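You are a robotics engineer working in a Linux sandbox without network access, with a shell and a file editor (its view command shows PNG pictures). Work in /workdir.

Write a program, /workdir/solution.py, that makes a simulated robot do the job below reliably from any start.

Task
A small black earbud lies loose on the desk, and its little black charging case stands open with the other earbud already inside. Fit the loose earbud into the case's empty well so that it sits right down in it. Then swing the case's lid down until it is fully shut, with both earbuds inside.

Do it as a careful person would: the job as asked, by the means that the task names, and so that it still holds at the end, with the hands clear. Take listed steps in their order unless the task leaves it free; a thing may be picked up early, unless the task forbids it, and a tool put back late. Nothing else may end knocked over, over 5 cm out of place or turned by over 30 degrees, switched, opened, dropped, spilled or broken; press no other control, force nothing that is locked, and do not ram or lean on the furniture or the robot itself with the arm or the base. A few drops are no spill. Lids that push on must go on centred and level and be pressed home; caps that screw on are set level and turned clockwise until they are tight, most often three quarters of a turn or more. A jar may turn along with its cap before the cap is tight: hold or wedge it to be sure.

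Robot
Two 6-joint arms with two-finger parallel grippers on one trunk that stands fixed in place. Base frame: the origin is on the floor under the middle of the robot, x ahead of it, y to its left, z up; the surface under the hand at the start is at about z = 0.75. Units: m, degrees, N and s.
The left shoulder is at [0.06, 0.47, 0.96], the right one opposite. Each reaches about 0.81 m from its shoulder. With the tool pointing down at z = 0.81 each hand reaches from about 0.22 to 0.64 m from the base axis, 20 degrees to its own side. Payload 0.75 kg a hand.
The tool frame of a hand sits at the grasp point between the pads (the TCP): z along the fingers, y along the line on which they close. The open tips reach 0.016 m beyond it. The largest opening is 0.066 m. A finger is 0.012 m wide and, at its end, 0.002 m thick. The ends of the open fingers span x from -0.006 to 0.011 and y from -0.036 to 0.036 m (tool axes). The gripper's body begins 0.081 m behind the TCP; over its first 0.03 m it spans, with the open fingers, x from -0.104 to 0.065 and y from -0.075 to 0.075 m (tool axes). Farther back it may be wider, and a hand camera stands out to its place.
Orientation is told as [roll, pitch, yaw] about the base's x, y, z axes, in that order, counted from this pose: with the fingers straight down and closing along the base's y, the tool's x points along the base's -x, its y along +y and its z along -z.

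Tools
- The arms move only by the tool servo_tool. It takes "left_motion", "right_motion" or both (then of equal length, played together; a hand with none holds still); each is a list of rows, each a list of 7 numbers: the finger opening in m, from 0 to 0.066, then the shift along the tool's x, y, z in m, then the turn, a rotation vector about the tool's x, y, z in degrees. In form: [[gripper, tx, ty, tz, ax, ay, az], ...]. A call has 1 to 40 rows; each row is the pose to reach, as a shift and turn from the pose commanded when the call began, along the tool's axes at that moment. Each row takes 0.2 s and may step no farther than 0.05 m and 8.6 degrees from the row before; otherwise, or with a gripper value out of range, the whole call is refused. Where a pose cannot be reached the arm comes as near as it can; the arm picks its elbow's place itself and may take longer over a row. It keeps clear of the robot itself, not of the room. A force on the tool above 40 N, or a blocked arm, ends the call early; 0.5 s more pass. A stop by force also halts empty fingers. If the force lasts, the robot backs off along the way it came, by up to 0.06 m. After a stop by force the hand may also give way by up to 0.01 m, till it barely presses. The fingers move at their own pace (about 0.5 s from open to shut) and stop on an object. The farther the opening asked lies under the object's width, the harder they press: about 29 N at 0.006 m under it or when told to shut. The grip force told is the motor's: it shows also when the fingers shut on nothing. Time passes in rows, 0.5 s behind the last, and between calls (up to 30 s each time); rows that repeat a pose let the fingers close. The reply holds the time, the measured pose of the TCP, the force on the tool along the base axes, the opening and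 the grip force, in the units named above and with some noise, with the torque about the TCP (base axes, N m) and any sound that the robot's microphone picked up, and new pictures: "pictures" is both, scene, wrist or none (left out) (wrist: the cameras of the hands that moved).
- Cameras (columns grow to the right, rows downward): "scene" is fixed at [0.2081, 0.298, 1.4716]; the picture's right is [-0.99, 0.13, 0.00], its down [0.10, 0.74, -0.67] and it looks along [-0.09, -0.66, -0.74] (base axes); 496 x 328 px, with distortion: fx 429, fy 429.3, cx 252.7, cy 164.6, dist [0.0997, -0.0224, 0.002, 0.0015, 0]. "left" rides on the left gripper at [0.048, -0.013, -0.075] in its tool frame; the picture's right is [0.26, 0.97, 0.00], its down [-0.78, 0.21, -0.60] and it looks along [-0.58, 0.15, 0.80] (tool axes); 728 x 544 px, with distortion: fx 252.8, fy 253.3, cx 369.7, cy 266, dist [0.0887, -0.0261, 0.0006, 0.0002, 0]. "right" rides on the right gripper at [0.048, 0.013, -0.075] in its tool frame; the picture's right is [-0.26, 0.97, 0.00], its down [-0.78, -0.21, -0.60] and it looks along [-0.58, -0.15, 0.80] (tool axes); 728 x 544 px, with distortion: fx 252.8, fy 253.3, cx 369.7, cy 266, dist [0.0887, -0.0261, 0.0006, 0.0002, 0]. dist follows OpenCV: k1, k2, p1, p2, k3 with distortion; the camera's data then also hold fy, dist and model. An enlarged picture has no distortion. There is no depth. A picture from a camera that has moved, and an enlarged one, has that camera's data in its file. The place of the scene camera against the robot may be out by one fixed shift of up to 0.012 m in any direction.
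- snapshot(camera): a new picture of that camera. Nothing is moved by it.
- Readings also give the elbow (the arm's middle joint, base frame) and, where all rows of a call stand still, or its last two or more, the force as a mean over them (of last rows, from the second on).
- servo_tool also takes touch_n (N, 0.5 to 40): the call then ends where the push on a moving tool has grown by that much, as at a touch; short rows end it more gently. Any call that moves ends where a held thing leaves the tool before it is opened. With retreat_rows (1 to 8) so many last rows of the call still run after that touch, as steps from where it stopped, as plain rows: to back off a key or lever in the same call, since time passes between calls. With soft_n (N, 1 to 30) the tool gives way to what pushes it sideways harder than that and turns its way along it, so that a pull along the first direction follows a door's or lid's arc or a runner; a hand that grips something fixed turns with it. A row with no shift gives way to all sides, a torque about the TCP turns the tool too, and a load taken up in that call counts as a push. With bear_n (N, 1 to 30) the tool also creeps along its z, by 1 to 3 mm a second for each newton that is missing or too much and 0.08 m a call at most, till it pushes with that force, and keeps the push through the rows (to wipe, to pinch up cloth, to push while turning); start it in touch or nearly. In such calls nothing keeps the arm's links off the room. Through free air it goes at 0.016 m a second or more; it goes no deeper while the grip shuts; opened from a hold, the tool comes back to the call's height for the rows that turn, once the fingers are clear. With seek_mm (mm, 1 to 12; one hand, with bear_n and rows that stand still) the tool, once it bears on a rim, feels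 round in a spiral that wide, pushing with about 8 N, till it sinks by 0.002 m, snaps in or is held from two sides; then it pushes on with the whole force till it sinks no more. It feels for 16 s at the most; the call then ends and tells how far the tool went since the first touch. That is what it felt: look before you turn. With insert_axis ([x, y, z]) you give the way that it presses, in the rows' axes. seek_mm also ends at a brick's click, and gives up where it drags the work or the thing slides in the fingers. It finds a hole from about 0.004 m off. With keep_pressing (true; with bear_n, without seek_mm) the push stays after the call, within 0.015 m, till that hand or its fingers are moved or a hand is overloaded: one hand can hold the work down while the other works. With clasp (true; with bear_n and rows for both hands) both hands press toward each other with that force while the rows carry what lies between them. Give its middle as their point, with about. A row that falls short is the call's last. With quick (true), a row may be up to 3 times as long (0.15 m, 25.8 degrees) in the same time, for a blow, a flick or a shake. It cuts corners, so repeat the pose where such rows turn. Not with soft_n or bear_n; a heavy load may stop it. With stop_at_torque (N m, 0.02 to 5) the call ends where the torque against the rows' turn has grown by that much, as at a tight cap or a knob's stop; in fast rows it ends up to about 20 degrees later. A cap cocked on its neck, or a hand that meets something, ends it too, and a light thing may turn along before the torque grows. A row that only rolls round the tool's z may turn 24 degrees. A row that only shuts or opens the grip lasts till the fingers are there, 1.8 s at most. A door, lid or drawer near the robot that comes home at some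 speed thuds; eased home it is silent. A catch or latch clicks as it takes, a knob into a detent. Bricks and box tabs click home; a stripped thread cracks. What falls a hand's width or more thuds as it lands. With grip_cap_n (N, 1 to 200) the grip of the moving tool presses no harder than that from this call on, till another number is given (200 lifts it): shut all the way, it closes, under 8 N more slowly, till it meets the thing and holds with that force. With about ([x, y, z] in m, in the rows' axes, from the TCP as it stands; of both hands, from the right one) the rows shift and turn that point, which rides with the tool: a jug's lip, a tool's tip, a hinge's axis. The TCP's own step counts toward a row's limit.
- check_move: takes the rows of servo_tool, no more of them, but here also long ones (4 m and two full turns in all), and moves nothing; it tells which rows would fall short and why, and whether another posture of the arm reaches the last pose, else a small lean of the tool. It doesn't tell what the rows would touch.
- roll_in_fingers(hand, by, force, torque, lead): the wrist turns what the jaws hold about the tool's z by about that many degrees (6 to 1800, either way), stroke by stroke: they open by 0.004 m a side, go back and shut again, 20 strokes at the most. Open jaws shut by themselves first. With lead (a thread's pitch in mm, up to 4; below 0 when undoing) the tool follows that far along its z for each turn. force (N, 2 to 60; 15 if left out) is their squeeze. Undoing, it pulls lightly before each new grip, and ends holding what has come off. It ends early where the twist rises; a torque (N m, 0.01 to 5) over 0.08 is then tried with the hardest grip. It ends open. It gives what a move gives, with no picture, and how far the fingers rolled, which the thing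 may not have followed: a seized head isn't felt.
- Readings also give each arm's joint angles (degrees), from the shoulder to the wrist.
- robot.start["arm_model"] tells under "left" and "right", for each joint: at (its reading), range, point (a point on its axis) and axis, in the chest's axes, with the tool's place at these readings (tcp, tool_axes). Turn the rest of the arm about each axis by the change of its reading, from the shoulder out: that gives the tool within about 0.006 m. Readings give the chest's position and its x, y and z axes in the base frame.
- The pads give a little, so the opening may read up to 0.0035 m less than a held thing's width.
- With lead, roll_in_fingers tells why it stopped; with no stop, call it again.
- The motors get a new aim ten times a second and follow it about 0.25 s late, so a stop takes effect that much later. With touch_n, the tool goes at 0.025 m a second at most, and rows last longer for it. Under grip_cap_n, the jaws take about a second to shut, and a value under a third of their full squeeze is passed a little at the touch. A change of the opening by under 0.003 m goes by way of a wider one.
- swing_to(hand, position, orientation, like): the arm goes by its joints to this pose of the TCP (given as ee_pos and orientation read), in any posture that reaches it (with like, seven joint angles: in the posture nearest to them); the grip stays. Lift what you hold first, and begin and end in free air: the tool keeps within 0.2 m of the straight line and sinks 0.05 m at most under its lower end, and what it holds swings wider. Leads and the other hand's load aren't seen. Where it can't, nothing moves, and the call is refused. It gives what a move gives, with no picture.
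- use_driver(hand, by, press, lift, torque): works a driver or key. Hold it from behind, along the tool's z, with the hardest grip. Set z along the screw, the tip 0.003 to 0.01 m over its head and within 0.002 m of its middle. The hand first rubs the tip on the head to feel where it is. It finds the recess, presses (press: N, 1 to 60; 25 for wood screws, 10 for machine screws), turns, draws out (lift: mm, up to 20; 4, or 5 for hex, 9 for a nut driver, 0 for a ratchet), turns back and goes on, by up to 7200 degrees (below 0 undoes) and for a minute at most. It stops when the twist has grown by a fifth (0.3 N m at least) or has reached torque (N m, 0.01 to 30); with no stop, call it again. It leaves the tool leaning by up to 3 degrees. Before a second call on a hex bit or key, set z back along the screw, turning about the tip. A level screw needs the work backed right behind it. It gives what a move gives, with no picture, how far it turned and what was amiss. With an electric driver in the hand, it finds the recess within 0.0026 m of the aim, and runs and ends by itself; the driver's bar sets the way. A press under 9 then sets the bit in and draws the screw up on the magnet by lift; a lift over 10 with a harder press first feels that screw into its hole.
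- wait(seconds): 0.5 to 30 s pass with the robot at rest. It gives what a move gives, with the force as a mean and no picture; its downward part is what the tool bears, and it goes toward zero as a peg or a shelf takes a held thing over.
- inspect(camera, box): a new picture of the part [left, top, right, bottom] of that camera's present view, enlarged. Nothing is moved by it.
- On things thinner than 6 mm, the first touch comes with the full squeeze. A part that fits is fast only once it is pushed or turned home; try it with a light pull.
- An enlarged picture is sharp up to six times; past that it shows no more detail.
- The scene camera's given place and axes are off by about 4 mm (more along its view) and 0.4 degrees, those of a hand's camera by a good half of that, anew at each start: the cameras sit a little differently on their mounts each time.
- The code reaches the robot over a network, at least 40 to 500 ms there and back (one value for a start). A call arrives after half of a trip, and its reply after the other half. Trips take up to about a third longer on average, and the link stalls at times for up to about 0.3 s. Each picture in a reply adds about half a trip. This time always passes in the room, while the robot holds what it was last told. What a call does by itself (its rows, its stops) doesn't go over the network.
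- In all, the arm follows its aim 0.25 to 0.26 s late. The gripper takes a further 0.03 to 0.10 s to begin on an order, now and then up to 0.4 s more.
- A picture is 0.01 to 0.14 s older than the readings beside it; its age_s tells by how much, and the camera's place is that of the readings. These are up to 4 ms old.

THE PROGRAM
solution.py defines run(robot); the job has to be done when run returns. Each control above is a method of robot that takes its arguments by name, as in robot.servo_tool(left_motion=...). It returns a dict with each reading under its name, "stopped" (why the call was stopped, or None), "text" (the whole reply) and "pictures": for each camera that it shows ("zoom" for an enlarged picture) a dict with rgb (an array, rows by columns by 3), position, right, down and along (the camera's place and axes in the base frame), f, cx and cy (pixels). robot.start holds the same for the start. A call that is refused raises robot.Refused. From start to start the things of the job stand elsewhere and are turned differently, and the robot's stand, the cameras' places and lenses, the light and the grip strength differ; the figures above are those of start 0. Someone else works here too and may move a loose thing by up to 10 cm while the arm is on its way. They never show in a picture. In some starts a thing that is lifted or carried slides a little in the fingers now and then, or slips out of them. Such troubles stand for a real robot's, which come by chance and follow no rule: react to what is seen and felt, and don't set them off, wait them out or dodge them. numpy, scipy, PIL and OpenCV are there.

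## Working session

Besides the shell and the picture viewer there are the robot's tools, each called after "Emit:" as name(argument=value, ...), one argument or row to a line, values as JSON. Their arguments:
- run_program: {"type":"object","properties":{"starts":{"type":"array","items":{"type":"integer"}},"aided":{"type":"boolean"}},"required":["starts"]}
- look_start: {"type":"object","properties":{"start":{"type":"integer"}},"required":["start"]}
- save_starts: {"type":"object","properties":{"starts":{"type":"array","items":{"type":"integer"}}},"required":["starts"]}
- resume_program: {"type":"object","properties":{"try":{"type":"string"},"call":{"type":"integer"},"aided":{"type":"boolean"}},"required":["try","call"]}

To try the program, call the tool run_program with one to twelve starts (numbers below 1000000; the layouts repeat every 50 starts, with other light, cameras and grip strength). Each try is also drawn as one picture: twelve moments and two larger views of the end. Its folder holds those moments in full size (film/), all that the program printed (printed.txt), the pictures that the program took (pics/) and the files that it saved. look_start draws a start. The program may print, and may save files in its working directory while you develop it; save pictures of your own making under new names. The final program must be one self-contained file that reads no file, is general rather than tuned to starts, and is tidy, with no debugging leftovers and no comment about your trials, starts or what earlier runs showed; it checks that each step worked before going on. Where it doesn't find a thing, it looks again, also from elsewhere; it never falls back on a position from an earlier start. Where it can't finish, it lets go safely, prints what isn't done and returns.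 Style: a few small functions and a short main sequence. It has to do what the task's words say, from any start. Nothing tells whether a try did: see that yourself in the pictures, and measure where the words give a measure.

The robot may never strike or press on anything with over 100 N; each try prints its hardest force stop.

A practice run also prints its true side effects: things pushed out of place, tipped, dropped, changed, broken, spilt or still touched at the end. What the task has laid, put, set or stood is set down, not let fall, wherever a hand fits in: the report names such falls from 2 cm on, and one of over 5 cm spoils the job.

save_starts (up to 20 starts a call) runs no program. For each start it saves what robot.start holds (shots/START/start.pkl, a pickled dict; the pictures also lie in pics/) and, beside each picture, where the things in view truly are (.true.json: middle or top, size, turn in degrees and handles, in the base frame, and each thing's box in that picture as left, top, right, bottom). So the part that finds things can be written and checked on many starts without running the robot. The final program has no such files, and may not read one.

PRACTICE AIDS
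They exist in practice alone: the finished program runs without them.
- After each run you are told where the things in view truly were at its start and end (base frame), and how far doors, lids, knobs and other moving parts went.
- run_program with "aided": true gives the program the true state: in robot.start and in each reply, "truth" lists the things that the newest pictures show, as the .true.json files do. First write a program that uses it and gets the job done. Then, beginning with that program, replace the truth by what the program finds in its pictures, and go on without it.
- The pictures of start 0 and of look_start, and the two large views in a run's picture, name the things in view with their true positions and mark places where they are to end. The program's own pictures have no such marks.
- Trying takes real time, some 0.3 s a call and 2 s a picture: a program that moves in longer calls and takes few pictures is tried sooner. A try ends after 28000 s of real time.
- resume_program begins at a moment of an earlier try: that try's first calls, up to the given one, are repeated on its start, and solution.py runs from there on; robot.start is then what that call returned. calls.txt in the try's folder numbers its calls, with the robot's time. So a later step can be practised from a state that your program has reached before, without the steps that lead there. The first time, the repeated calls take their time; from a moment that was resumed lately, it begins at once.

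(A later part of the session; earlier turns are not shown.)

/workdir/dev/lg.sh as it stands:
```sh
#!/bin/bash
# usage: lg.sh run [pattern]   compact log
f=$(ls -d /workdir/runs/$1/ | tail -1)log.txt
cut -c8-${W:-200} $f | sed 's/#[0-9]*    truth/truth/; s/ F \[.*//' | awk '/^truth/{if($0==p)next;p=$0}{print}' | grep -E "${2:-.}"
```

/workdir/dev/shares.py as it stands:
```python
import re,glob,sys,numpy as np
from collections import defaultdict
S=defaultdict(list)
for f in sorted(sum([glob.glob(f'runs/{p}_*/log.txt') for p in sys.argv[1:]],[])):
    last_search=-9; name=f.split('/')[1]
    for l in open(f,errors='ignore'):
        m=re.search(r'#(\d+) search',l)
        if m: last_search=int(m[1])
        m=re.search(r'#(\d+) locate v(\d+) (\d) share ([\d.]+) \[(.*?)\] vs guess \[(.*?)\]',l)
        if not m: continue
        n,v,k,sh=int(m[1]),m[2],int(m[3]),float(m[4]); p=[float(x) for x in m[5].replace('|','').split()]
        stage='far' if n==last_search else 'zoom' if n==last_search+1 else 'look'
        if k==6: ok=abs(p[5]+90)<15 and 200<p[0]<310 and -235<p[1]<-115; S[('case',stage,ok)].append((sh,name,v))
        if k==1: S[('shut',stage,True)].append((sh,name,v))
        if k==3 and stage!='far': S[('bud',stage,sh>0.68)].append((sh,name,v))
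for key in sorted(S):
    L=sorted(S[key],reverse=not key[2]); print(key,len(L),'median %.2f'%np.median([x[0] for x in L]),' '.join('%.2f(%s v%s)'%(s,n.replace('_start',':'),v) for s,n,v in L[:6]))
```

Emit:
run_program(
  starts=[222,201,203,205,207,209,211,213,215,217],
)

```text
start 222: the program ran to its end; ended at 257 s after 139 calls; force stops 0; side effects: none; picture: runs/028_start222/film.png
truly, at the start (base frame, m): left earbud middle [0.239, 0.085, 0.759], turned -1.0 degrees; left earbud well top [0.28, -0.135, 0.754], turned -88.0 degrees; earbud case lid middle [0.309, -0.15, 0.784], turned to 105.0 degrees (shut 0.0, open 105.0); left monitor middle [0.535, -0.027, 1.23], turned to -0.0 degrees (shut 0.0, open 14.0); keyboard right alt key middle [0.389, -0.01, 0.759], slid to -0.0 (shut 0.0, open 0.002); keyboard menu key middle [0.387, -0.038, 0.759], slid to -0.0 (shut 0.0, open 0.002); keyboard space key middle [0.393, 0.064, 0.759], slid to -0.0 (shut 0.0, open 0.002); upper mouse button middle [0.474, -0.408, 0.813], slid to -0.0 (shut 0.0, open 0.001); right earbud middle [0.28, -0.165, 0.763], turned -90.0 degrees; keyboard dot key middle [0.408, -0.002, 0.759], slid to -0.0 (shut 0.0, open 0.002); keyboard comma key middle [0.409, 0.016, 0.759], slid to -0.0 (shut 0.0, open 0.002); keyboard slash key middle [0.407, -0.021, 0.759], slid to -0.0 (shut 0.0, open 0.002); keyboard keypad enter key middle [0.387, -0.209, 0.759], slid to -0.0 (shut 0.0, open 0.002); keyboard m key middle [0.41, 0.035, 0.759], slid to -0.0 (shut 0.0, open 0.002); keyboard right control key middle [0.386, -0.066, 0.759], slid to -0.0 (shut 0.0, open 0.002); keyboard n key middle [0.411, 0.053, 0.759], slid to -0.0 (shut 0.0, open 0.002)
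truly, at the end (base frame, m): left earbud middle [0.274, -0.135, 0.763], turned -90.0 degrees; left earbud well top [0.274, -0.134, 0.754], turned -88.0 degrees; earbud case lid middle [0.274, -0.149, 0.777], turned to -0.0 degrees (shut 0.0, open 105.0); cord sleeve middle [0.316, 0.349, 0.758], turned -87.0 degrees; keyboard control key middle [0.4, 0.184, 0.759], slid to -0.0 (shut 0.0, open 0.002); keyboard function key middle [0.398, 0.158, 0.759], slid to -0.0 (shut 0.0, open 0.002); keyboard shift key middle [0.418, 0.176, 0.759], slid to -0.0 (shut 0.0, open 0.002); upright mouse middle [0.448, -0.395, 0.792], turned -102.0 degrees; headphone lead middle [0.403, 0.353, 0.758]; keyboard alt key middle [0.397, 0.135, 0.759], slid to -0.0 (shut 0.0, open 0.002); keyboard keypad enter key middle [0.387, -0.209, 0.759], slid to -0.0 (shut 0.0, open 0.002); keyboard caps lock key middle [0.437, 0.179, 0.759], slid to -0.0 (shut 0.0, open 0.002); keyboard z key middle [0.416, 0.146, 0.759], slid to -0.0 (shut 0.0, open 0.002); keyboard keypad dot key middle [0.379, -0.19, 0.759], slid to -0.0 (shut 0.0, open 0.002); keyboard a key middle [0.435, 0.154, 0.759], slid to -0.0 (shut 0.0, open 0.002); mouse mat middle [0.446, -0.363, 0.751], turned -94.0 degrees
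truly, parts that move: earbud case lid turns from 0 (shut) to 105 (open) degrees: 105 at the start, -0 to 105 on the way, -0 at the end; left monitor turns from 0 (shut) to 14 (open) degrees: -0 at the start, -0 to -0 on the way, -0 at the end; keyboard right alt key slides from 0 (shut) to 2 (open) mm: -0 at the start, -0 to -0 on the way, -0 at the end; keyboard menu key slides from 0 (shut) to 2 (open) mm: -0 at the start, -0 to -0 on the way, -0 at the end; keyboard space key slides from 0 (shut) to 2 (open) mm: -0 at the start, -0 to -0 on the way, -0 at the end; upper mouse button slides from 0 (shut) to 1 (open) mm: -0 at the start, -0 to -0 on the way, -0 at the end; keyboard dot key slides from 0 (shut) to 2 (open) mm: -0 at the start, -0 to -0 on the way, -0 at the end; keyboard comma key slides from 0 (shut) to 2 (open) mm: -0 at the start, -0 to -0 on the way, -0 at the end
Trouble: a thing is not to be seen where it should be

start 201: the program ran to its end; ended at 214 s after 114 calls; force stops 0; side effects: none; picture: runs/028_start201/film.png
truly, at the start (base frame, m): left earbud middle [0.313, 0.082, 0.759], turned 60.0 degrees; left earbud well top [0.28, -0.135, 0.754], turned -88.0 degrees; earbud case lid middle [0.309, -0.15, 0.784], turned to 105.0 degrees (shut 0.0, open 105.0); keyboard right alt key middle [0.389, -0.01, 0.759], slid to -0.0 (shut 0.0, open 0.002); keyboard menu key middle [0.387, -0.038, 0.759], slid to -0.0 (shut 0.0, open 0.002); keyboard right control key middle [0.386, -0.066, 0.759], slid to -0.0 (shut 0.0, open 0.002); keyboard slash key middle [0.407, -0.021, 0.759], slid to -0.0 (shut 0.0, open 0.002); keyboard dot key middle [0.408, -0.002, 0.759], slid to -0.0 (shut 0.0, open 0.002); keyboard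 comma key middle [0.409, 0.016, 0.759], slid to -0.0 (shut 0.0, open 0.002); keyboard space key middle [0.393, 0.064, 0.759], slid to -0.0 (shut 0.0, open 0.002); keyboard right shift key middle [0.405, -0.055, 0.759], slid to -0.0 (shut 0.0, open 0.002); keyboard m key middle [0.41, 0.035, 0.759], slid to -0.0 (shut 0.0, open 0.002); keyboard left arrow key middle [0.384, -0.093, 0.759], slid to -0.0 (shut 0.0, open 0.002); keyboard n key middle [0.411, 0.053, 0.759], slid to -0.0 (shut 0.0, open 0.002); keyboard semicolon key middle [0.426, -0.012, 0.759], slid to -0.0 (shut 0.0, open 0.002); keyboard quote key middle [0.425, -0.031, 0.759], slid to -0.0 (shut 0.0, open 0.002)
truly, at the end (base frame, m): left earbud middle [0.277, -0.135, 0.763], turned -90.0 degrees; left earbud well top [0.279, -0.133, 0.754], turned -88.0 degrees; earbud case lid middle [0.278, -0.148, 0.777], turned to -0.0 degrees (shut 0.0, open 105.0); left monitor power button middle [0.493, -0.266, 1.101], slid to -0.0 (shut 0.0, open 0.002); cord sleeve middle [0.316, 0.349, 0.758], turned -87.0 degrees; keyboard control key middle [0.4, 0.184, 0.759], slid to -0.0 (shut 0.0, open 0.002); upright mouse middle [0.448, -0.395, 0.792], turned -102.0 degrees; keyboard function key middle [0.398, 0.158, 0.759], slid to -0.0 (shut 0.0, open 0.002); keyboard shift key middle [0.418, 0.176, 0.759], slid to -0.0 (shut 0.0, open 0.002); keyboard keypad enter key middle [0.387, -0.209, 0.759], slid to -0.0 (shut 0.0, open 0.002); headphone lead middle [0.403, 0.353, 0.758]; keyboard alt key middle [0.397, 0.135, 0.759], slid to -0.0 (shut 0.0, open 0.002); keyboard caps lock key middle [0.437, 0.179, 0.759], slid to -0.0 (shut 0.0, open 0.002); keyboard keypad dot key middle [0.379, -0.19, 0.759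], slid to -0.0 (shut 0.0, open 0.002); keyboard z key middle [0.416, 0.146, 0.759], slid to -0.0 (shut 0.0, open 0.002); mouse mat middle [0.446, -0.363, 0.751], turned -94.0 degrees
truly, parts that move: earbud case lid turns from 0 (shut) to 105 (open) degrees: 105 at the start, -0 to 105 on the way, -0 at the end; keyboard right alt key slides from 0 (shut) to 2 (open) mm: -0 at the start, -0 to -0 on the way, -0 at the end; keyboard menu key slides from 0 (shut) to 2 (open) mm: -0 at the start, -0 to -0 on the way, -0 at the end; keyboard right control key slides from 0 (shut) to 2 (open) mm: -0 at the start, -0 to -0 on the way, -0 at the end; keyboard slash key slides from 0 (shut) to 2 (open) mm: -0 at the start, -0 to -0 on the way, -0 at the end; keyboard dot key slides from 0 (shut) to 2 (open) mm: -0 at the start, -0 to -0 on the way, -0 at the end; keyboard comma key slides from 0 (shut) to 2 (open) mm: -0 at the start, -0 to -0 on the way, -0 at the end; keyboard space key slides from 0 (shut) to 2 (open) mm: -0 at the start, -0 to -0 on the way, -0 at the end

start 203: the program ran to its end; ended at 124 s after 68 calls; force stops 0; side effects: none; picture: runs/028_start203/film.png
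truly, at the start (base frame, m): left earbud middle [0.271, -0.142, 0.759], turned 60.0 degrees; left earbud well top [0.28, -0.185, 0.754], turned -88.0 degrees; earbud case lid middle [0.309, -0.2, 0.784], turned to 105.0 degrees (shut 0.0, open 105.0); keyboard right alt key middle [0.389, -0.06, 0.759], slid to -0.0 (shut 0.0, open 0.002); keyboard menu key middle [0.387, -0.088, 0.759], slid to -0.0 (shut 0.0, open 0.002); keyboard space key middle [0.393, 0.014, 0.759], slid to -0.0 (shut 0.0, open 0.002); keyboard dot key middle [0.408, -0.052, 0.759], slid to -0.0 (shut 0.0, open 0.002); keyboard comma key middle [0.409, -0.034, 0.759], slid to -0.0 (shut 0.0, open 0.002); keyboard slash key middle [0.407, -0.071, 0.759], slid to -0.0 (shut 0.0, open 0.002); keyboard m key middle [0.41, -0.015, 0.759], slid to -0.0 (shut 0.0, open 0.002); keyboard right control key middle [0.386, -0.116, 0.759], slid to -0.0 (shut 0.0, open 0.002); keyboard n key middle [0.411, 0.003, 0.759], slid to -0.0 (shut 0.0, open 0.002); keyboard right shift key middle [0.405, -0.105, 0.759], slid to -0.0 (shut 0.0, open 0.002); keyboard b key middle [0.412, 0.022, 0.759], slid to -0.0 (shut 0.0, open 0.002); keyboard l key middle [0.427, -0.044, 0.759], slid to -0.0 (shut 0.0, open 0.002); keyboard semicolon key middle [0.426, -0.062, 0.759], slid to -0.0 (shut 0.0, open 0.002)
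truly, at the end (base frame, m): left earbud middle [0.277, -0.184, 0.763], turned -91.0 degrees; left earbud well top [0.277, -0.182, 0.754], turned -89.0 degrees; earbud case lid middle [0.277, -0.197, 0.777], turned to -0.0 degrees (shut 0.0, open 105.0); cord sleeve middle [0.316, 0.299, 0.758], turned -87.0 degrees; headphone lead middle [0.403, 0.303, 0.758]; keyboard keypad enter key middle [0.387, -0.259, 0.759], slid to -0.0 (shut 0.0, open 0.002); right earbud middle [0.277, -0.212, 0.763], turned -91.0 degrees; keyboard keypad dot key middle [0.379, -0.24, 0.759], slid to -0.0 (shut 0.0, open 0.002); keyboard keypad three key middle [0.397, -0.241, 0.759], slid to -0.0 (shut 0.0, open 0.002); earbud case middle [0.277, -0.197, 0.759], turned -91.0 degrees; keyboard keypad zero key middle [0.38, -0.213, 0.759], slid to -0.0 (shut 0.0, open 0.002); keyboard keypad plus key middle [0.424, -0.261, 0.759], slid to -0.0 (shut 0.0, open 0.002); keyboard keypad two key middle [0.398, -0.223, 0.759], slid to -0.0 (shut 0.0, open 0.002); keyboard keypad six key middle [0.416, -0.242, 0.759], slid to -0.0 (shut 0.0, open 0.002); keyboard control key middle [0.4, 0.134, 0.759], slid to -0.0 (shut 0.0, open 0.002); keyboard keypad five key middle [0.417, -0.224, 0.759], slid to -0.0 (shut 0.0, open 0.002)
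truly, parts that move: earbud case lid turns from 0 (shut) to 105 (open) degrees: 105 at the start, -0 to 105 on the way, -0 at the end; keyboard right alt key slides from 0 (shut) to 2 (open) mm: -0 at the start, -0 to -0 on the way, -0 at the end; keyboard menu key slides from 0 (shut) to 2 (open) mm: -0 at the start, -0 to -0 on the way, -0 at the end; keyboard space key slides from 0 (shut) to 2 (open) mm: -0 at the start, -0 to -0 on the way, -0 at the end; keyboard dot key slides from 0 (shut) to 2 (open) mm: -0 at the start, -0 to -0 on the way, -0 at the end; keyboard comma key slides from 0 (shut) to 2 (open) mm: -0 at the start, -0 to -0 on the way, -0 at the end; keyboard slash key slides from 0 (shut) to 2 (open) mm: -0 at the start, -0 to -0 on the way, -0 at the end; keyboard m key slides from 0 (shut) to 2 (open) mm: -0 at the start, -0 to -0 on the way, -0 at the end

start 205: the program ran to its end; ended at 247 s after 125 calls; force stops 0; side effects: none; picture: runs/028_start205/film.png
truly, at the start (base frame, m): left earbud middle [0.262, 0.078, 0.759], turned 175.0 degrees; left earbud well top [0.28, -0.135, 0.754], turned -88.0 degrees; earbud case lid middle [0.309, -0.15, 0.784], turned to 105.0 degrees (shut 0.0, open 105.0); left monitor power button middle [0.493, -0.266, 1.101], slid to -0.0 (shut 0.0, open 0.002); upper mouse button middle [0.474, -0.408, 0.813], slid to -0.0 (shut 0.0, open 0.001); speaker louder button middle [0.619, -0.282, 0.965], slid to -0.0 (shut 0.0, open 0.001); upright mouse middle [0.448, -0.395, 0.792], turned -102.0 degrees; speaker play button middle [0.628, -0.259, 0.965], slid to -0.0 (shut 0.0, open 0.001); keyboard keypad enter key middle [0.387, -0.209, 0.759], slid to -0.0 (shut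 0.0, open 0.002); left monitor middle [0.535, -0.027, 1.23], turned to -0.0 degrees (shut 0.0, open 14.0); mouse mat middle [0.446, -0.363, 0.751], turned -94.0 degrees; keyboard keypad plus key middle [0.424, -0.211, 0.759], slid to -0.0 (shut 0.0, open 0.002); speaker power button middle [0.636, -0.237, 0.965], slid to -0.0 (shut 0.0, open 0.001); keyboard space key middle [0.393, 0.064, 0.759], slid to -0.0 (shut 0.0, open 0.002); keyboard keypad dot key middle [0.379, -0.19, 0.759], slid to -0.0 (shut 0.0, open 0.002); keyboard keypad three key middle [0.397, -0.191, 0.759], slid to -0.0 (shut 0.0, open 0.002)
truly, at the end (base frame, m): left earbud middle [0.277, -0.135, 0.763], turned -90.0 degrees; left earbud well top [0.277, -0.134, 0.754], turned -88.0 degrees; earbud case lid middle [0.277, -0.149, 0.777], turned to -0.0 degrees (shut 0.0, open 105.0); left monitor power button middle [0.493, -0.266, 1.101], slid to -0.0 (shut 0.0, open 0.002); cord sleeve middle [0.316, 0.349, 0.758], turned -87.0 degrees; keyboard control key middle [0.4, 0.184, 0.759], slid to -0.0 (shut 0.0, open 0.002); upper mouse button middle [0.474, -0.408, 0.813], slid to -0.0 (shut 0.0, open 0.001); keyboard function key middle [0.398, 0.158, 0.759], slid to -0.0 (shut 0.0, open 0.002); upright mouse middle [0.448, -0.395, 0.792], turned -102.0 degrees; keyboard shift key middle [0.418, 0.176, 0.759], slid to -0.0 (shut 0.0, open 0.002); keyboard keypad enter key middle [0.387, -0.209, 0.759], slid to -0.0 (shut 0.0, open 0.002); headphone lead middle [0.403, 0.353, 0.758]; keyboard alt key middle [0.397, 0.135, 0.759], slid to -0.0 (shut 0.0, open 0.002); keyboard caps lock key middle [0.437, 0.179, 0.759], slid to -0.0 (shut 0.0, open 0.002); keyboard keypad dot key middle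 [0.379, -0.19, 0.759], slid to -0.0 (shut 0.0, open 0.002); keyboard z key middle [0.416, 0.146, 0.759], slid to -0.0 (shut 0.0, open 0.002)
truly, parts that move: earbud case lid turns from 0 (shut) to 105 (open) degrees: 105 at the start, -0 to 105 on the way, -0 at the end; left monitor power button slides from 0 (shut) to 2 (open) mm: -0 at the start, -0 to -0 on the way, -0 at the end; upper mouse button slides from 0 (shut) to 1 (open) mm: -0 at the start, -0 to -0 on the way, -0 at the end; speaker louder button slides from 0 (shut) to 1 (open) mm: -0 at the start, -0 to -0 on the way, -0 at the end; speaker play button slides from 0 (shut) to 1 (open) mm: -0 at the start, -0 to -0 on the way, -0 at the end; keyboard keypad enter key slides from 0 (shut) to 2 (open) mm: -0 at the start, -0 to -0 on the way, -0 at the end; left monitor turns from 0 (shut) to 14 (open) degrees: -0 at the start, -0 to -0 on the way, -0 at the end; keyboard keypad plus key slides from 0 (shut) to 2 (open) mm: -0 at the start, -0 to -0 on the way, -0 at the end
Trouble: a thing is not to be seen where it should be

start 207: the program ran to its end; ended at 119 s after 70 calls; force stops 0; side effects: none; picture: runs/028_start207/film.png
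truly, at the start (base frame, m): left earbud middle [0.317, -0.088, 0.759], turned -28.0 degrees; left earbud well top [0.28, -0.135, 0.754], turned -88.0 degrees; earbud case lid middle [0.309, -0.15, 0.784], turned to 105.0 degrees (shut 0.0, open 105.0); right monitor middle [0.356, -0.529, 1.235], turned to -0.0 degrees (shut 0.0, open 14.0); left monitor power button middle [0.493, -0.266, 1.101], slid to -0.0 (shut 0.0, open 0.002); keyboard right alt key middle [0.389, -0.01, 0.759], slid to -0.0 (shut 0.0, open 0.002); keyboard comma key middle [0.409, 0.016, 0.759], slid to -0.0 (shut 0.0, open 0.002); keyboard dot key middle [0.408, -0.002, 0.759], slid to -0.0 (shut 0.0, open 0.002); keyboard menu key middle [0.387, -0.038, 0.759], slid to -0.0 (shut 0.0, open 0.002); keyboard m key middle [0.41, 0.035, 0.759], slid to -0.0 (shut 0.0, open 0.002); keyboard slash key middle [0.407, -0.021, 0.759], slid to -0.0 (shut 0.0, open 0.002); keyboard space key middle [0.393, 0.064, 0.759], slid to -0.0 (shut 0.0, open 0.002); keyboard n key middle [0.411, 0.053, 0.759], slid to -0.0 (shut 0.0, open 0.002); keyboard l key middle [0.427, 0.006, 0.759], slid to -0.0 (shut 0.0, open 0.002); keyboard k key middle [0.428, 0.025, 0.759], slid to -0.0 (shut 0.0, open 0.002); keyboard semicolon key middle [0.426, -0.012, 0.759], slid to -0.0 (shut 0.0, open 0.002)
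truly, at the end (base frame, m): left earbud middle [0.277, -0.137, 0.763], turned -88.0 degrees; left earbud well top [0.278, -0.136, 0.754], turned -86.0 degrees; earbud case lid middle [0.278, -0.151, 0.777], turned to -0.0 degrees (shut 0.0, open 105.0); cord sleeve middle [0.316, 0.349, 0.758], turned -87.0 degrees; keyboard control key middle [0.4, 0.184, 0.759], slid to -0.0 (shut 0.0, open 0.002); upper mouse button middle [0.474, -0.408, 0.813], slid to -0.0 (shut 0.0, open 0.001); keyboard function key middle [0.398, 0.158, 0.759], slid to -0.0 (shut 0.0, open 0.002); headphone lead middle [0.403, 0.353, 0.758]; upright mouse middle [0.448, -0.395, 0.792], turned -102.0 degrees; keyboard shift key middle [0.418, 0.176, 0.759], slid to -0.0 (shut 0.0, open 0.002); keyboard caps lock key middle [0.437, 0.179, 0.759], slid to -0.0 (shut 0.0, open 0.002); keyboard alt key middle [0.397, 0.135, 0.759], slid to -0.0 (shut 0.0, open 0.002); keyboard z key middle [0.416, 0.146, 0.759], slid to -0.0 (shut 0.0, open 0.002); keyboard keypad enter key middle [0.387, -0.209, 0.759], slid to -0.0 (shut 0.0, open 0.002); mouse mat middle [0.446, -0.363, 0.751], turned -94.0 degrees; keyboard a key middle [0.435, 0.154, 0.759], slid to -0.0 (shut 0.0, open 0.002)
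truly, parts that move: earbud case lid turns from 0 (shut) to 105 (open) degrees: 105 at the start, -0 to 105 on the way, -0 at the end; right monitor turns from 0 (shut) to 14 (open) degrees: -0 at the start, -0 to -0 on the way, -0 at the end; left monitor power button slides from 0 (shut) to 2 (open) mm: -0 at the start, -0 to -0 on the way, -0 at the end; keyboard right alt key slides from 0 (shut) to 2 (open) mm: -0 at the start, -0 to -0 on the way, -0 at the end; keyboard comma key slides from 0 (shut) to 2 (open) mm: -0 at the start, -0 to -0 on the way, -0 at the end; keyboard dot key slides from 0 (shut) to 2 (open) mm: -0 at the start, -0 to -0 on the way, -0 at the end; keyboard menu key slides from 0 (shut) to 2 (open) mm: -0 at the start, -0 to -0 on the way, -0 at the end; keyboard m key slides from 0 (shut) to 2 (open) mm: -0 at the start, -0 to -0 on the way, -0 at the end

start 209: the program ran to its end; ended at 124 s after 67 calls; force stops 0; side effects: none; picture: runs/028_start209/film.png
truly, at the start (base frame, m): left earbud middle [0.331, -0.069, 0.759], turned 114.0 degrees; left earbud well top [0.28, -0.135, 0.754], turned -88.0 degrees; earbud case lid middle [0.309, -0.15, 0.784], turned to 105.0 degrees (shut 0.0, open 105.0); keyboard right alt key middle [0.389, -0.01, 0.759], slid to -0.0 (shut 0.0, open 0.002); keyboard menu key middle [0.387, -0.038, 0.759], slid to -0.0 (shut 0.0, open 0.002); keyboard right control key middle [0.386, -0.066, 0.759], slid to -0.0 (shut 0.0, open 0.002); keyboard slash key middle [0.407, -0.021, 0.759], slid to -0.0 (shut 0.0, open 0.002); keyboard dot key middle [0.408, -0.002, 0.759], slid to -0.0 (shut 0.0, open 0.002); keyboard comma key middle [0.409, 0.016, 0.759], slid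 to -0.0 (shut 0.0, open 0.002); keyboard right shift key middle [0.405, -0.055, 0.759], slid to -0.0 (shut 0.0, open 0.002); keyboard space key middle [0.393, 0.064, 0.759], slid to -0.0 (shut 0.0, open 0.002); keyboard m key middle [0.41, 0.035, 0.759], slid to -0.0 (shut 0.0, open 0.002); keyboard left arrow key middle [0.384, -0.093, 0.759], slid to -0.0 (shut 0.0, open 0.002); keyboard n key middle [0.411, 0.053, 0.759], slid to -0.0 (shut 0.0, open 0.002); keyboard semicolon key middle [0.426, -0.012, 0.759], slid to -0.0 (shut 0.0, open 0.002); keyboard quote key middle [0.425, -0.031, 0.759], slid to -0.0 (shut 0.0, open 0.002)
truly, at the end (base frame, m): left earbud middle [0.277, -0.134, 0.763], turned -89.0 degrees; left earbud well top [0.278, -0.133, 0.754], turned -87.0 degrees; earbud case lid middle [0.278, -0.148, 0.777], turned to -0.0 degrees (shut 0.0, open 105.0); left monitor power button middle [0.493, -0.266, 1.101], slid to -0.0 (shut 0.0, open 0.002); cord sleeve middle [0.316, 0.349, 0.758], turned -87.0 degrees; keyboard control key middle [0.4, 0.184, 0.759], slid to -0.0 (shut 0.0, open 0.002); upper mouse button middle [0.474, -0.408, 0.813], slid to -0.0 (shut 0.0, open 0.001); upright mouse middle [0.448, -0.395, 0.792], turned -102.0 degrees; keyboard function key middle [0.398, 0.158, 0.759], slid to -0.0 (shut 0.0, open 0.002); keyboard shift key middle [0.418, 0.176, 0.759], slid to -0.0 (shut 0.0, open 0.002); headphone lead middle [0.403, 0.353, 0.758]; keyboard keypad enter key middle [0.387, -0.209, 0.759], slid to -0.0 (shut 0.0, open 0.002); keyboard alt key middle [0.397, 0.135, 0.759], slid to -0.0 (shut 0.0, open 0.002); keyboard caps lock key middle [0.437, 0.179, 0.759], slid to -0.0 (shut 0.0, open 0.002); keyboard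 z key middle [0.416, 0.146, 0.759], slid to -0.0 (shut 0.0, open 0.002); mouse mat middle [0.446, -0.363, 0.751], turned -94.0 degrees
truly, parts that move: earbud case lid turns from 0 (shut) to 105 (open) degrees: 105 at the start, -0 to 105 on the way, -0 at the end; keyboard right alt key slides from 0 (shut) to 2 (open) mm: -0 at the start, -0 to -0 on the way, -0 at the end; keyboard menu key slides from 0 (shut) to 2 (open) mm: -0 at the start, -0 to -0 on the way, -0 at the end; keyboard right control key slides from 0 (shut) to 2 (open) mm: -0 at the start, -0 to -0 on the way, -0 at the end; keyboard slash key slides from 0 (shut) to 2 (open) mm: -0 at the start, -0 to -0 on the way, -0 at the end; keyboard dot key slides from 0 (shut) to 2 (open) mm: -0 at the start, -0 to -0 on the way, -0 at the end; keyboard comma key slides from 0 (shut) to 2 (open) mm: -0 at the start, -0 to -0 on the way, -0 at the end; keyboard right shift key slides from 0 (shut) to 2 (open) mm: -0 at the start, -0 to -0 on the way, -0 at the end

start 211: the program ran to its end; ended at 118 s after 64 calls; force stops 0; side effects: none; picture: runs/028_start211/film.png
truly, at the start (base frame, m): left earbud middle [0.255, 0.049, 0.759], turned -138.0 degrees; left earbud well top [0.28, -0.135, 0.754], turned -88.0 degrees; earbud case lid middle [0.309, -0.15, 0.784], turned to 105.0 degrees (shut 0.0, open 105.0); keyboard right alt key middle [0.389, -0.01, 0.759], slid to -0.0 (shut 0.0, open 0.002); keyboard menu key middle [0.387, -0.038, 0.759], slid to -0.0 (shut 0.0, open 0.002); keyboard right control key middle [0.386, -0.066, 0.759], slid to -0.0 (shut 0.0, open 0.002); keyboard slash key middle [0.407, -0.021, 0.759], slid to -0.0 (shut 0.0, open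 0.002); keyboard dot key middle [0.408, -0.002, 0.759], slid to -0.0 (shut 0.0, open 0.002); keyboard comma key middle [0.409, 0.016, 0.759], slid to -0.0 (shut 0.0, open 0.002); keyboard right shift key middle [0.405, -0.055, 0.759], slid to -0.0 (shut 0.0, open 0.002); keyboard left arrow key middle [0.384, -0.093, 0.759], slid to -0.0 (shut 0.0, open 0.002); keyboard space key middle [0.393, 0.064, 0.759], slid to -0.0 (shut 0.0, open 0.002); keyboard m key middle [0.41, 0.035, 0.759], slid to -0.0 (shut 0.0, open 0.002); keyboard semicolon key middle [0.426, -0.012, 0.759], slid to -0.0 (shut 0.0, open 0.002); keyboard quote key middle [0.425, -0.031, 0.759], slid to -0.0 (shut 0.0, open 0.002); keyboard n key middle [0.411, 0.053, 0.759], slid to -0.0 (shut 0.0, open 0.002)
truly, at the end (base frame, m): left earbud middle [0.278, -0.136, 0.763], turned -90.0 degrees; left earbud well top [0.279, -0.134, 0.754], turned -88.0 degrees; earbud case lid middle [0.279, -0.149, 0.777], turned to -0.0 degrees (shut 0.0, open 105.0); cord sleeve middle [0.316, 0.349, 0.758], turned -87.0 degrees; upper mouse button middle [0.474, -0.408, 0.813], slid to -0.0 (shut 0.0, open 0.001); keyboard control key middle [0.4, 0.184, 0.759], slid to -0.0 (shut 0.0, open 0.002); upright mouse middle [0.448, -0.395, 0.792], turned -102.0 degrees; keyboard function key middle [0.398, 0.158, 0.759], slid to -0.0 (shut 0.0, open 0.002); keyboard shift key middle [0.418, 0.176, 0.759], slid to -0.0 (shut 0.0, open 0.002); keyboard keypad enter key middle [0.387, -0.209, 0.759], slid to -0.0 (shut 0.0, open 0.002); keyboard alt key middle [0.397, 0.135, 0.759], slid to -0.0 (shut 0.0, open 0.002); headphone lead middle [0.403, 0.353, 0.758]; keyboard caps lock key middle [0.437, 0.179, 0.759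], slid to -0.0 (shut 0.0, open 0.002); keyboard z key middle [0.416, 0.146, 0.759], slid to -0.0 (shut 0.0, open 0.002); mouse mat middle [0.446, -0.363, 0.751], turned -94.0 degrees; keyboard keypad dot key middle [0.379, -0.19, 0.759], slid to -0.0 (shut 0.0, open 0.002)
truly, parts that move: earbud case lid turns from 0 (shut) to 105 (open) degrees: 105 at the start, -0 to 105 on the way, -0 at the end; keyboard right alt key slides from 0 (shut) to 2 (open) mm: -0 at the start, -0 to -0 on the way, -0 at the end; keyboard menu key slides from 0 (shut) to 2 (open) mm: -0 at the start, -0 to -0 on the way, -0 at the end; keyboard right control key slides from 0 (shut) to 2 (open) mm: -0 at the start, -0 to -0 on the way, -0 at the end; keyboard slash key slides from 0 (shut) to 2 (open) mm: -0 at the start, -0 to -0 on the way, -0 at the end; keyboard dot key slides from 0 (shut) to 2 (open) mm: -0 at the start, -0 to -0 on the way, -0 at the end; keyboard comma key slides from 0 (shut) to 2 (open) mm: -0 at the start, -0 to -0 on the way, -0 at the end; keyboard right shift key slides from 0 (shut) to 2 (open) mm: -0 at the start, -0 to -0 on the way, -0 at the end

start 213: the program ran to its end; ended at 300 s after 148 calls; force stops 0; side effects: none; picture: runs/028_start213/film.png
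truly, at the start (base frame, m): left earbud middle [0.305, 0.083, 0.759], turned -46.0 degrees; left earbud well top [0.28, -0.135, 0.754], turned -88.0 degrees; earbud case lid middle [0.309, -0.15, 0.784], turned to 105.0 degrees (shut 0.0, open 105.0); keyboard space key middle [0.393, 0.064, 0.759], slid to -0.0 (shut 0.0, open 0.002); keyboard m key middle [0.41, 0.035, 0.759], slid to -0.0 (shut 0.0, open 0.002); keyboard n key middle [0.411, 0.053, 0.759], slid to -0.0 (shut 0.0, open 0.002); keyboard comma key middle [0.409, 0.016, 0.759], slid to -0.0 (shut 0.0, open 0.002); keyboard right alt key middle [0.389, -0.01, 0.759], slid to -0.0 (shut 0.0, open 0.002); keyboard b key middle [0.412, 0.072, 0.759], slid to -0.0 (shut 0.0, open 0.002); keyboard dot key middle [0.408, -0.002, 0.759], slid to -0.0 (shut 0.0, open 0.002); keyboard j key middle [0.429, 0.043, 0.759], slid to -0.0 (shut 0.0, open 0.002); keyboard v key middle [0.413, 0.09, 0.759], slid to -0.0 (shut 0.0, open 0.002); keyboard k key middle [0.428, 0.025, 0.759], slid to -0.0 (shut 0.0, open 0.002); keyboard h key middle [0.43, 0.062, 0.759], slid to -0.0 (shut 0.0, open 0.002); keyboard l key middle [0.427, 0.006, 0.759], slid to -0.0 (shut 0.0, open 0.002); keyboard slash key middle [0.407, -0.021, 0.759], slid to -0.0 (shut 0.0, open 0.002)
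truly, at the end (base frame, m): left earbud middle [0.278, -0.134, 0.763], turned -91.0 degrees; left earbud well top [0.278, -0.132, 0.754], turned -89.0 degrees; earbud case lid middle [0.277, -0.147, 0.777], turned to -0.0 degrees (shut 0.0, open 105.0); cord sleeve middle [0.316, 0.349, 0.758], turned -87.0 degrees; upper mouse button middle [0.474, -0.408, 0.813], slid to -0.0 (shut 0.0, open 0.001); keyboard control key middle [0.4, 0.184, 0.759], slid to -0.0 (shut 0.0, open 0.002); upright mouse middle [0.448, -0.395, 0.792], turned -102.0 degrees; keyboard function key middle [0.398, 0.158, 0.759], slid to -0.0 (shut 0.0, open 0.002); keyboard shift key middle [0.418, 0.176, 0.759], slid to -0.0 (shut 0.0, open 0.002); keyboard keypad enter key middle [0.387, -0.209, 0.759], slid to -0.0 (shut 0.0, open 0.002); headphone lead middle [0.403, 0.353, 0.758]; keyboard alt key middle [0.397, 0.135, 0.759], slid to -0.0 (shut 0.0, open 0.002); keyboard caps lock key middle [0.437, 0.179, 0.759], slid to -0.0 (shut 0.0, open 0.002); mouse mat middle [0.446, -0.363, 0.751], turned -94.0 degrees; keyboard keypad dot key middle [0.379, -0.19, 0.759], slid to -0.0 (shut 0.0, open 0.002); keyboard z key middle [0.416, 0.146, 0.759], slid to -0.0 (shut 0.0, open 0.002)
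truly, parts that move: earbud case lid turns from 0 (shut) to 105 (open) degrees: 105 at the start, -0 to 105 on the way, -0 at the end; keyboard space key slides from 0 (shut) to 2 (open) mm: -0 at the start, -0 to -0 on the way, -0 at the end; keyboard m key slides from 0 (shut) to 2 (open) mm: -0 at the start, -0 to -0 on the way, -0 at the end; keyboard n key slides from 0 (shut) to 2 (open) mm: -0 at the start, -0 to -0 on the way, -0 at the end; keyboard comma key slides from 0 (shut) to 2 (open) mm: -0 at the start, -0 to -0 on the way, -0 at the end; keyboard right alt key slides from 0 (shut) to 2 (open) mm: -0 at the start, -0 to -0 on the way, -0 at the end; keyboard b key slides from 0 (shut) to 2 (open) mm: -0 at the start, -0 to -0 on the way, -0 at the end; keyboard dot key slides from 0 (shut) to 2 (open) mm: -0 at the start, -0 to -0 on the way, -0 at the end
Trouble: a thing is not to be seen where it should be

start 215: the program ran to its end; ended at 185 s after 99 calls; force stops 0; side effects: none; picture: runs/028_start215/film.png
truly, at the start (base frame, m): left earbud middle [0.322, -0.104, 0.759], turned -1.0 degrees; left earbud well top [0.28, -0.135, 0.754], turned -88.0 degrees; earbud case lid middle [0.309, -0.15, 0.784], turned to 105.0 degrees (shut 0.0, open 105.0); keyboard menu key middle [0.387, -0.038, 0.759], slid to -0.0 (shut 0.0, open 0.002); keyboard right alt key middle [0.389, -0.01, 0.759], slid to -0.0 (shut 0.0, open 0.002); keyboard right control key middle [0.386, -0.066, 0.759], slid to -0.0 (shut 0.0, open 0.002); keyboard left arrow key middle [0.384, -0.093, 0.759], slid to -0.0 (shut 0.0, open 0.002); keyboard slash key middle [0.407, -0.021, 0.759], slid to -0.0 (shut 0.0, open 0.002); keyboard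 right shift key middle [0.405, -0.055, 0.759], slid to -0.0 (shut 0.0, open 0.002); keyboard dot key middle [0.408, -0.002, 0.759], slid to -0.0 (shut 0.0, open 0.002); earbud case middle [0.28, -0.15, 0.759], turned -90.0 degrees; keyboard comma key middle [0.409, 0.016, 0.759], slid to -0.0 (shut 0.0, open 0.002); keyboard down arrow key middle [0.383, -0.112, 0.759], slid to -0.0 (shut 0.0, open 0.002); keyboard m key middle [0.41, 0.035, 0.759], slid to -0.0 (shut 0.0, open 0.002); right earbud middle [0.28, -0.165, 0.763], turned -90.0 degrees; keyboard space key middle [0.393, 0.064, 0.759], slid to -0.0 (shut 0.0, open 0.002)
truly, at the end (base frame, m): left earbud middle [0.275, -0.135, 0.763], turned -89.0 degrees; left earbud well top [0.277, -0.134, 0.754], turned -87.0 degrees; earbud case lid middle [0.277, -0.149, 0.777], turned to -0.0 degrees (shut 0.0, open 105.0); cord sleeve middle [0.316, 0.349, 0.758], turned -87.0 degrees; upright mouse middle [0.448, -0.395, 0.792], turned -102.0 degrees; keyboard keypad enter key middle [0.387, -0.209, 0.759], slid to -0.0 (shut 0.0, open 0.002); headphone lead middle [0.403, 0.353, 0.758]; keyboard keypad dot key middle [0.379, -0.19, 0.759], slid to -0.0 (shut 0.0, open 0.002); mouse mat middle [0.446, -0.363, 0.751], turned -94.0 degrees; right earbud middle [0.277, -0.164, 0.763], turned -91.0 degrees; keyboard keypad three key middle [0.397, -0.191, 0.759], slid to -0.0 (shut 0.0, open 0.002); keyboard x key middle [0.415, 0.127, 0.759], slid to -0.0 (shut 0.0, open 0.002); keyboard keypad plus key middle [0.424, -0.211, 0.759], slid to -0.0 (shut 0.0, open 0.002); keyboard s key middle [0.434, 0.135, 0.759], slid to -0.0 (shut 0.0, open 0.002); keyboard keypad six key middle [0.416, -0.193, 0.759], slid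 to -0.0 (shut 0.0, open 0.002); keyboard q key middle [0.454, 0.157, 0.759], slid to -0.0 (shut 0.0, open 0.002)
truly, parts that move: earbud case lid turns from 0 (shut) to 105 (open) degrees: 105 at the start, -0 to 105 on the way, -0 at the end; keyboard menu key slides from 0 (shut) to 2 (open) mm: -0 at the start, -0 to -0 on the way, -0 at the end; keyboard right alt key slides from 0 (shut) to 2 (open) mm: -0 at the start, -0 to -0 on the way, -0 at the end; keyboard right control key slides from 0 (shut) to 2 (open) mm: -0 at the start, -0 to -0 on the way, -0 at the end; keyboard left arrow key slides from 0 (shut) to 2 (open) mm: -0 at the start, -0 to -0 on the way, -0 at the end; keyboard slash key slides from 0 (shut) to 2 (open) mm: -0 at the start, -0 to -0 on the way, -0 at the end; keyboard right shift key slides from 0 (shut) to 2 (open) mm: -0 at the start, -0 to -0 on the way, -0 at the end; keyboard dot key slides from 0 (shut) to 2 (open) mm: -0 at the start, -0 to -0 on the way, -0 at the end
Trouble: a thing is not to be seen where it should be

start 217: the program ran to its end; ended at 185 s after 97 calls; force stops 0; side effects: none; picture: runs/028_start217/film.png
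truly, at the start (base frame, m): left earbud middle [0.24, -0.177, 0.759], turned -178.0 degrees; left earbud well top [0.28, -0.185, 0.754], turned -88.0 degrees; earbud case lid middle [0.309, -0.2, 0.784], turned to 105.0 degrees (shut 0.0, open 105.0); left monitor power button middle [0.493, -0.316, 1.101], slid to -0.0 (shut 0.0, open 0.002); keyboard space key middle [0.393, 0.014, 0.759], slid to -0.0 (shut 0.0, open 0.002); keyboard right alt key middle [0.389, -0.06, 0.759], slid to -0.0 (shut 0.0, open 0.002); keyboard m key middle [0.41, -0.015, 0.759], slid to -0.0 (shut 0.0, open 0.002); keyboard comma key middle [0.409, -0.034, 0.759], slid to -0.0 (shut 0.0, open 0.002); keyboard menu key middle [0.387, -0.088, 0.759], slid to -0.0 (shut 0.0, open 0.002); keyboard n key middle [0.411, 0.003, 0.759], slid to -0.0 (shut 0.0, open 0.002); keyboard dot key middle [0.408, -0.052, 0.759], slid to -0.0 (shut 0.0, open 0.002); keyboard b key middle [0.412, 0.022, 0.759], slid to -0.0 (shut 0.0, open 0.002); keyboard slash key middle [0.407, -0.071, 0.759], slid to -0.0 (shut 0.0, open 0.002); keyboard v key middle [0.413, 0.04, 0.759], slid to -0.0 (shut 0.0, open 0.002); keyboard k key middle [0.428, -0.025, 0.759], slid to -0.0 (shut 0.0, open 0.002); keyboard right control key middle [0.386, -0.116, 0.759], slid to -0.0 (shut 0.0, open 0.002)
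truly, at the end (base frame, m): left earbud middle [0.277, -0.186, 0.763], turned -90.0 degrees; left earbud well top [0.277, -0.185, 0.754], turned -88.0 degrees; earbud case lid middle [0.277, -0.2, 0.777], turned to -0.0 degrees (shut 0.0, open 105.0); cord sleeve middle [0.316, 0.299, 0.758], turned -87.0 degrees; right earbud middle [0.277, -0.215, 0.763], turned -90.0 degrees; keyboard keypad enter key middle [0.387, -0.259, 0.759], slid to -0.0 (shut 0.0, open 0.002); headphone lead middle [0.403, 0.303, 0.758]; keyboard keypad dot key middle [0.379, -0.24, 0.759], slid to -0.0 (shut 0.0, open 0.002); keyboard keypad three key middle [0.397, -0.241, 0.759], slid to -0.0 (shut 0.0, open 0.002); earbud case middle [0.277, -0.2, 0.759], turned -90.0 degrees; keyboard keypad zero key middle [0.38, -0.213, 0.759], slid to -0.0 (shut 0.0, open 0.002); keyboard keypad plus key middle [0.424, -0.261, 0.759], slid to -0.0 (shut 0.0, open 0.002); keyboard keypad two key middle [0.398, -0.223, 0.759], slid to -0.0 (shut 0.0, open 0.002); keyboard keypad six key middle [0.416, -0.242, 0.759], slid to -0.0 (shut 0.0, open 0.002); keyboard control key middle [0.4, 0.134, 0.759], slid to -0.0 (shut 0.0, open 0.002); keyboard keypad five key middle [0.417, -0.224, 0.759], slid to -0.0 (shut 0.0, open 0.002)
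truly, parts that move: earbud case lid turns from 0 (shut) to 105 (open) degrees: 105 at the start, -0 to 105 on the way, -0 at the end; left monitor power button slides from 0 (shut) to 2 (open) mm: -0 at the start, -0 to -0 on the way, -0 at the end; keyboard space key slides from 0 (shut) to 2 (open) mm: -0 at the start, -0 to -0 on the way, -0 at the end; keyboard right alt key slides from 0 (shut) to 2 (open) mm: -0 at the start, -0 to -0 on the way, -0 at the end; keyboard m key slides from 0 (shut) to 2 (open) mm: -0 at the start, -0 to -0 on the way, -0 at the end; keyboard comma key slides from 0 (shut) to 2 (open) mm: -0 at the start, -0 to -0 on the way, -0 at the end; keyboard menu key slides from 0 (shut) to 2 (open) mm: -0 at the start, -0 to -0 on the way, -0 at the end; keyboard n key slides from 0 (shut) to 2 (open) mm: -0 at the start, -0 to -0 on the way, -0 at the end
Trouble: a thing is not to be seen where it should be
```

```bash
cd /workdir; for s in 222 201 205 213 215 217; do echo == $s; W=110 dev/lg.sh 028_start$s 'search v[0-9]* 3|FAILED|other grip|in well 1|opening 9.7' | cut -c1-90; done; python3 dev/shares.py 028 | tail -20
```

```text
== 222
#14 search v11 3 2.9s 0.79 [244.0 79.1 750.0 | 0.0 0.0 0.0] 0.56 [277.8 -29.9 750.0 | -0.0
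#17 other grip right ('[242.3 83.0 748.3 | yaw -46.8 tilt 12.0]', 'room 133.5')
#29 opening 9.7 -> 22.5 25.7 [238.0 82.5 749.4 | yaw -46.5 tilt 11.9]
#38 FAILED Trouble: a thing is not to be seen where it should be
#59 search v33 3 2.7s 0.79 [243.8 75.3 750.0 | 0.0 0.0 -45.0] 0.57 [277.4 -29.8 750.0 | -0
#62 other grip right ('[242.5 79.6 749.0 | yaw -45.5 tilt 12.0]', 'room 130.7')
#71 opening 9.7 -> 17.3 18.3 [239.2 78.0 748.4 | yaw -45.4 tilt 11.9]
#87 search v47 3 3.7s 0.85 [305.5 -53.6 750.0 | -0.0 -0.0 -90.0] 0.58 [277.8 -29.9 750.0 |
#102 opening 9.7 -> 15.100000000000001 21.3 [307.1 -53.3 749.7 | yaw -0.6 tilt 6.0]
#123 in well 1 [1.0 -0.2 -0.2 | -0.4 0.9 -0.1]
== 201
#15 search v12 3 3.1s 0.56 [280.0 -33.7 750.0 | -0.0 -0.0 -90.0] 0.55 [186.7 -151.0 750.0 
#19 search v19 3 3.0s 0.53 [276.4 -178.8 750.0 | 0.0 0.0 15.0] 0.53 [390.6 -84.1 750.0 | 0
#23 search v26 3 2.8s 0.84 [314.7 73.9 750.0 | 0.0 0.0 60.0] 0.56 [315.4 74.8 750.0 | 0.0 
#26 other grip right ('[314.3 75.4 751.3 | yaw -75.7 tilt 12.0]', 'room 143.0')
#46 opening 9.7 -> 22.599999999999998 32.7 [315.3 78.1 752.2 | yaw -77.0 tilt 12.2]
#64 search v45 3 3.0s 0.84 [298.6 -50.4 750.0 | -0.0 -0.0 -90.0] 0.57 [279.5 -33.1 750.0 |
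#77 opening 9.7 -> 14.9 19.7 [296.9 -49.1 755.4 | yaw -0.0 tilt 6.1]
#98 in well 1 [0.9 -0.9 0.4 | 0.5 1.4 0.2]
== 205
#15 search v12 3 2.5s 0.87 [266.3 73.8 750.0 | 0.0 0.0 180.0] 0.57 [185.7 -146.7 750.0 | 0
#18 other grip right ('[266.4 74.6 755.3 | yaw -140.2 tilt 12.0]', 'room 116.8')
#23 FAILED Trouble: a thing is not to be seen where it should be
#40 search v30 3 3.1s 0.85 [258.2 -15.4 750.0 | 0.0 0.0 180.0] 0.58 [211.6 -115.1 750.0 | 
#43 other grip right ('[259.4 -14.8 755.5 | yaw 174.6 tilt 0.0]', 'room 52.8')
#53 opening 9.7 -> 16.6 23.1 [253.7 -8.3 756.4 | yaw 174.9 tilt 0.2]
#73 search v45 3 2.9s 0.84 [307.3 -55.2 750.0 | -0.0 -0.0 -90.0] 0.57 [299.8 -54.9 750.0 |
#88 opening 9.7 -> 15.299999999999999 23.0 [305.3 -51.3 756.8 | yaw -0.3 tilt 6.1]
#109 in well 1 [1.1 -0.6 0.2 | 0.1 0.7 0.1]
== 213
#14 search v11 3 3.3s 0.57 [276.4 -26.5 750.0 | -0.0 -0.0 -90.0] 0.55 [278.3 -165.8 750.0 
#17 search v17 3 2.7s 0.54 [275.4 -171.9 750.0 | 0.0 0.0 15.0] 0.52 [357.3 -256.8 750.0 | 
#20 search v23 3 2.8s 0.85 [303.6 82.8 750.0 | 0.0 0.0 -45.0] 0.62 [304.9 84.0 750.0 | 0.0
#23 other grip right ('[306.7 85.2 754.3 | yaw -91.2 tilt 12.0]', 'room 158.4')
#28 FAILED Trouble: a thing is not to be seen where it should be
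#43 search v39 3 2.7s 0.56 [276.3 -26.5 750.0 | -0.0 -0.0 -90.0] 0.55 [276.9 -164.7 750.0 
#46 search v45 3 3.3s 0.53 [357.5 -256.3 750.0 | 0.0 0.0 165.0] 0.52 [210.3 -219.1 750.0 |
#49 search v51 3 2.5s 0.77 [286.0 173.9 750.0 | 0.0 0.0 -45.0] 0.62 [285.9 171.6 750.0 | -
#51 other grip right False
#57 search v58 3 3.7s 0.83 [284.3 176.2 750.0 | 0.0 0.0 -45.0] 0.58 [284.8 174.0 750.0 | -
#63 other grip left ('[286.7 176.0 750.9 | yaw -47.4 tilt 0.0]', 'room 229.0')
#78 opening 9.7 -> 16.7 21.0 [287.3 176.3 751.6 | yaw -47.6 tilt 0.2]
#97 search v77 3 3.5s 0.83 [297.9 -50.9 750.0 | -0.0 -0.0 -90.0] 0.59 [210.5 -114.8 750.0 
#111 opening 9.7 -> 14.9 29.5 [299.0 -51.3 753.9 | yaw -0.1 tilt 6.1]
#132 in well 1 [1.2 0.2 -0.3 | -0.2 0.7 -0.0]
== 215
#15 search v12 3 3.1s 0.77 [323.6 -108.7 750.0 | 0.0 0.0 0.0] 0.58 [278.9 -30.5 750.0 | -0
#21 other grip right ('[323.8 -106.6 753.3 | yaw 43.7 tilt 12.0]', 'room 8.1')
#27 FAILED Trouble: a thing is not to be seen where it should be
#43 search v33 3 2.9s 0.88 [316.8 -26.4 750.0 | 0.0 0.0 0.0] 0.61 [317.8 -26.1 750.0 | 0.0
#62 opening 9.7 -> 14.8 32.7 [316.1 -23.6 756.2 | yaw 88.5 tilt 5.9]
#83 in well 1 [1.0 -1.2 -0.1 | 0.2 1.4 0.2]
== 217
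#13 search v10 3 2.7s 0.77 [244.3 -175.0 750.0 | 0.0 0.0 180.0] 0.54 [242.3 -173.5 750.0 |
#19 other grip right ('[244.1 -177.9 742.1 | yaw -178.1 tilt 0.0]', 'room 7.9')
#29 FAILED Trouble: a thing is not to be seen where it should be
#44 search v32 3 3.3s 0.74 [270.0 -96.4 750.0 | 0.0 0.0 180.0] 0.53 [186.4 -157.8 750.0 | 
#56 opening 9.7 -> 15.100000000000001 32.9 [264.3 -99.4 753.4 | yaw -94.5 tilt 5.9]
#81 in well 1 [1.1 0.1 -0.3 | -0.1 0.8 0.1]
('bud', 'look', False) 33 median 0.35 0.63(028:217 v19) 0.61(028:217 v21) 0.57(028:217 v23) 0.48(028:217 v20) 0.47(028:222 v23) 0.45(028:217 v22)
('bud', 'look', True) 150 median 0.96 0.86(028:217 v17) 0.90(028:205 v37) 0.91(028:203 v26) 0.91(028:215 v19) 0.91(028:215 v56) 0.91(028:217 v41)
('bud', 'zoom', False) 6 median 0.47 0.63(028:201 v24) 0.53(028:201 v17) 0.50(028:213 v22) 0.44(028:213 v50) 0.44(028:213 v44) 0.44(028:213 v16)
('bud', 'zoom', True) 20 median 0.98 0.93(028:201 v31) 0.95(028:215 v38) 0.96(028:213 v63) 0.96(028:217 v15) 0.97(028:205 v17) 0.97(028:205 v35)
('case', 'far', False) 42 median 0.42 0.66(028:215 v26) 0.66(028:209 v3) 0.65(028:222 v3) 0.64(028:222 v27) 0.64(028:207 v3) 0.62(028:217 v3)
('case', 'far', True) 18 median 0.84 0.31(028:213 v5) 0.41(028:203 v4) 0.43(028:217 v28) 0.81(028:201 v2) 0.82(028:211 v2) 0.83(028:205 v2)
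('case', 'look', True) 86 median 0.85 0.67(028:215 v18) 0.69(028:207 v18) 0.76(028:201 v9) 0.76(028:209 v17) 0.77(028:201 v43) 0.77(028:201 v64)
('case', 'zoom', True) 15 median 0.83 0.79(028:209 v6) 0.81(028:201 v6) 0.81(028:207 v6) 0.81(028:222 v6) 0.82(028:215 v29) 0.83(028:205 v26)
('shut', 'look', True) 10 median 0.87 0.83(028:201 v66) 0.86(028:205 v67) 0.86(028:207 v36) 0.86(028:213 v99) 0.87(028:203 v33) 0.87(028:209 v33)
```

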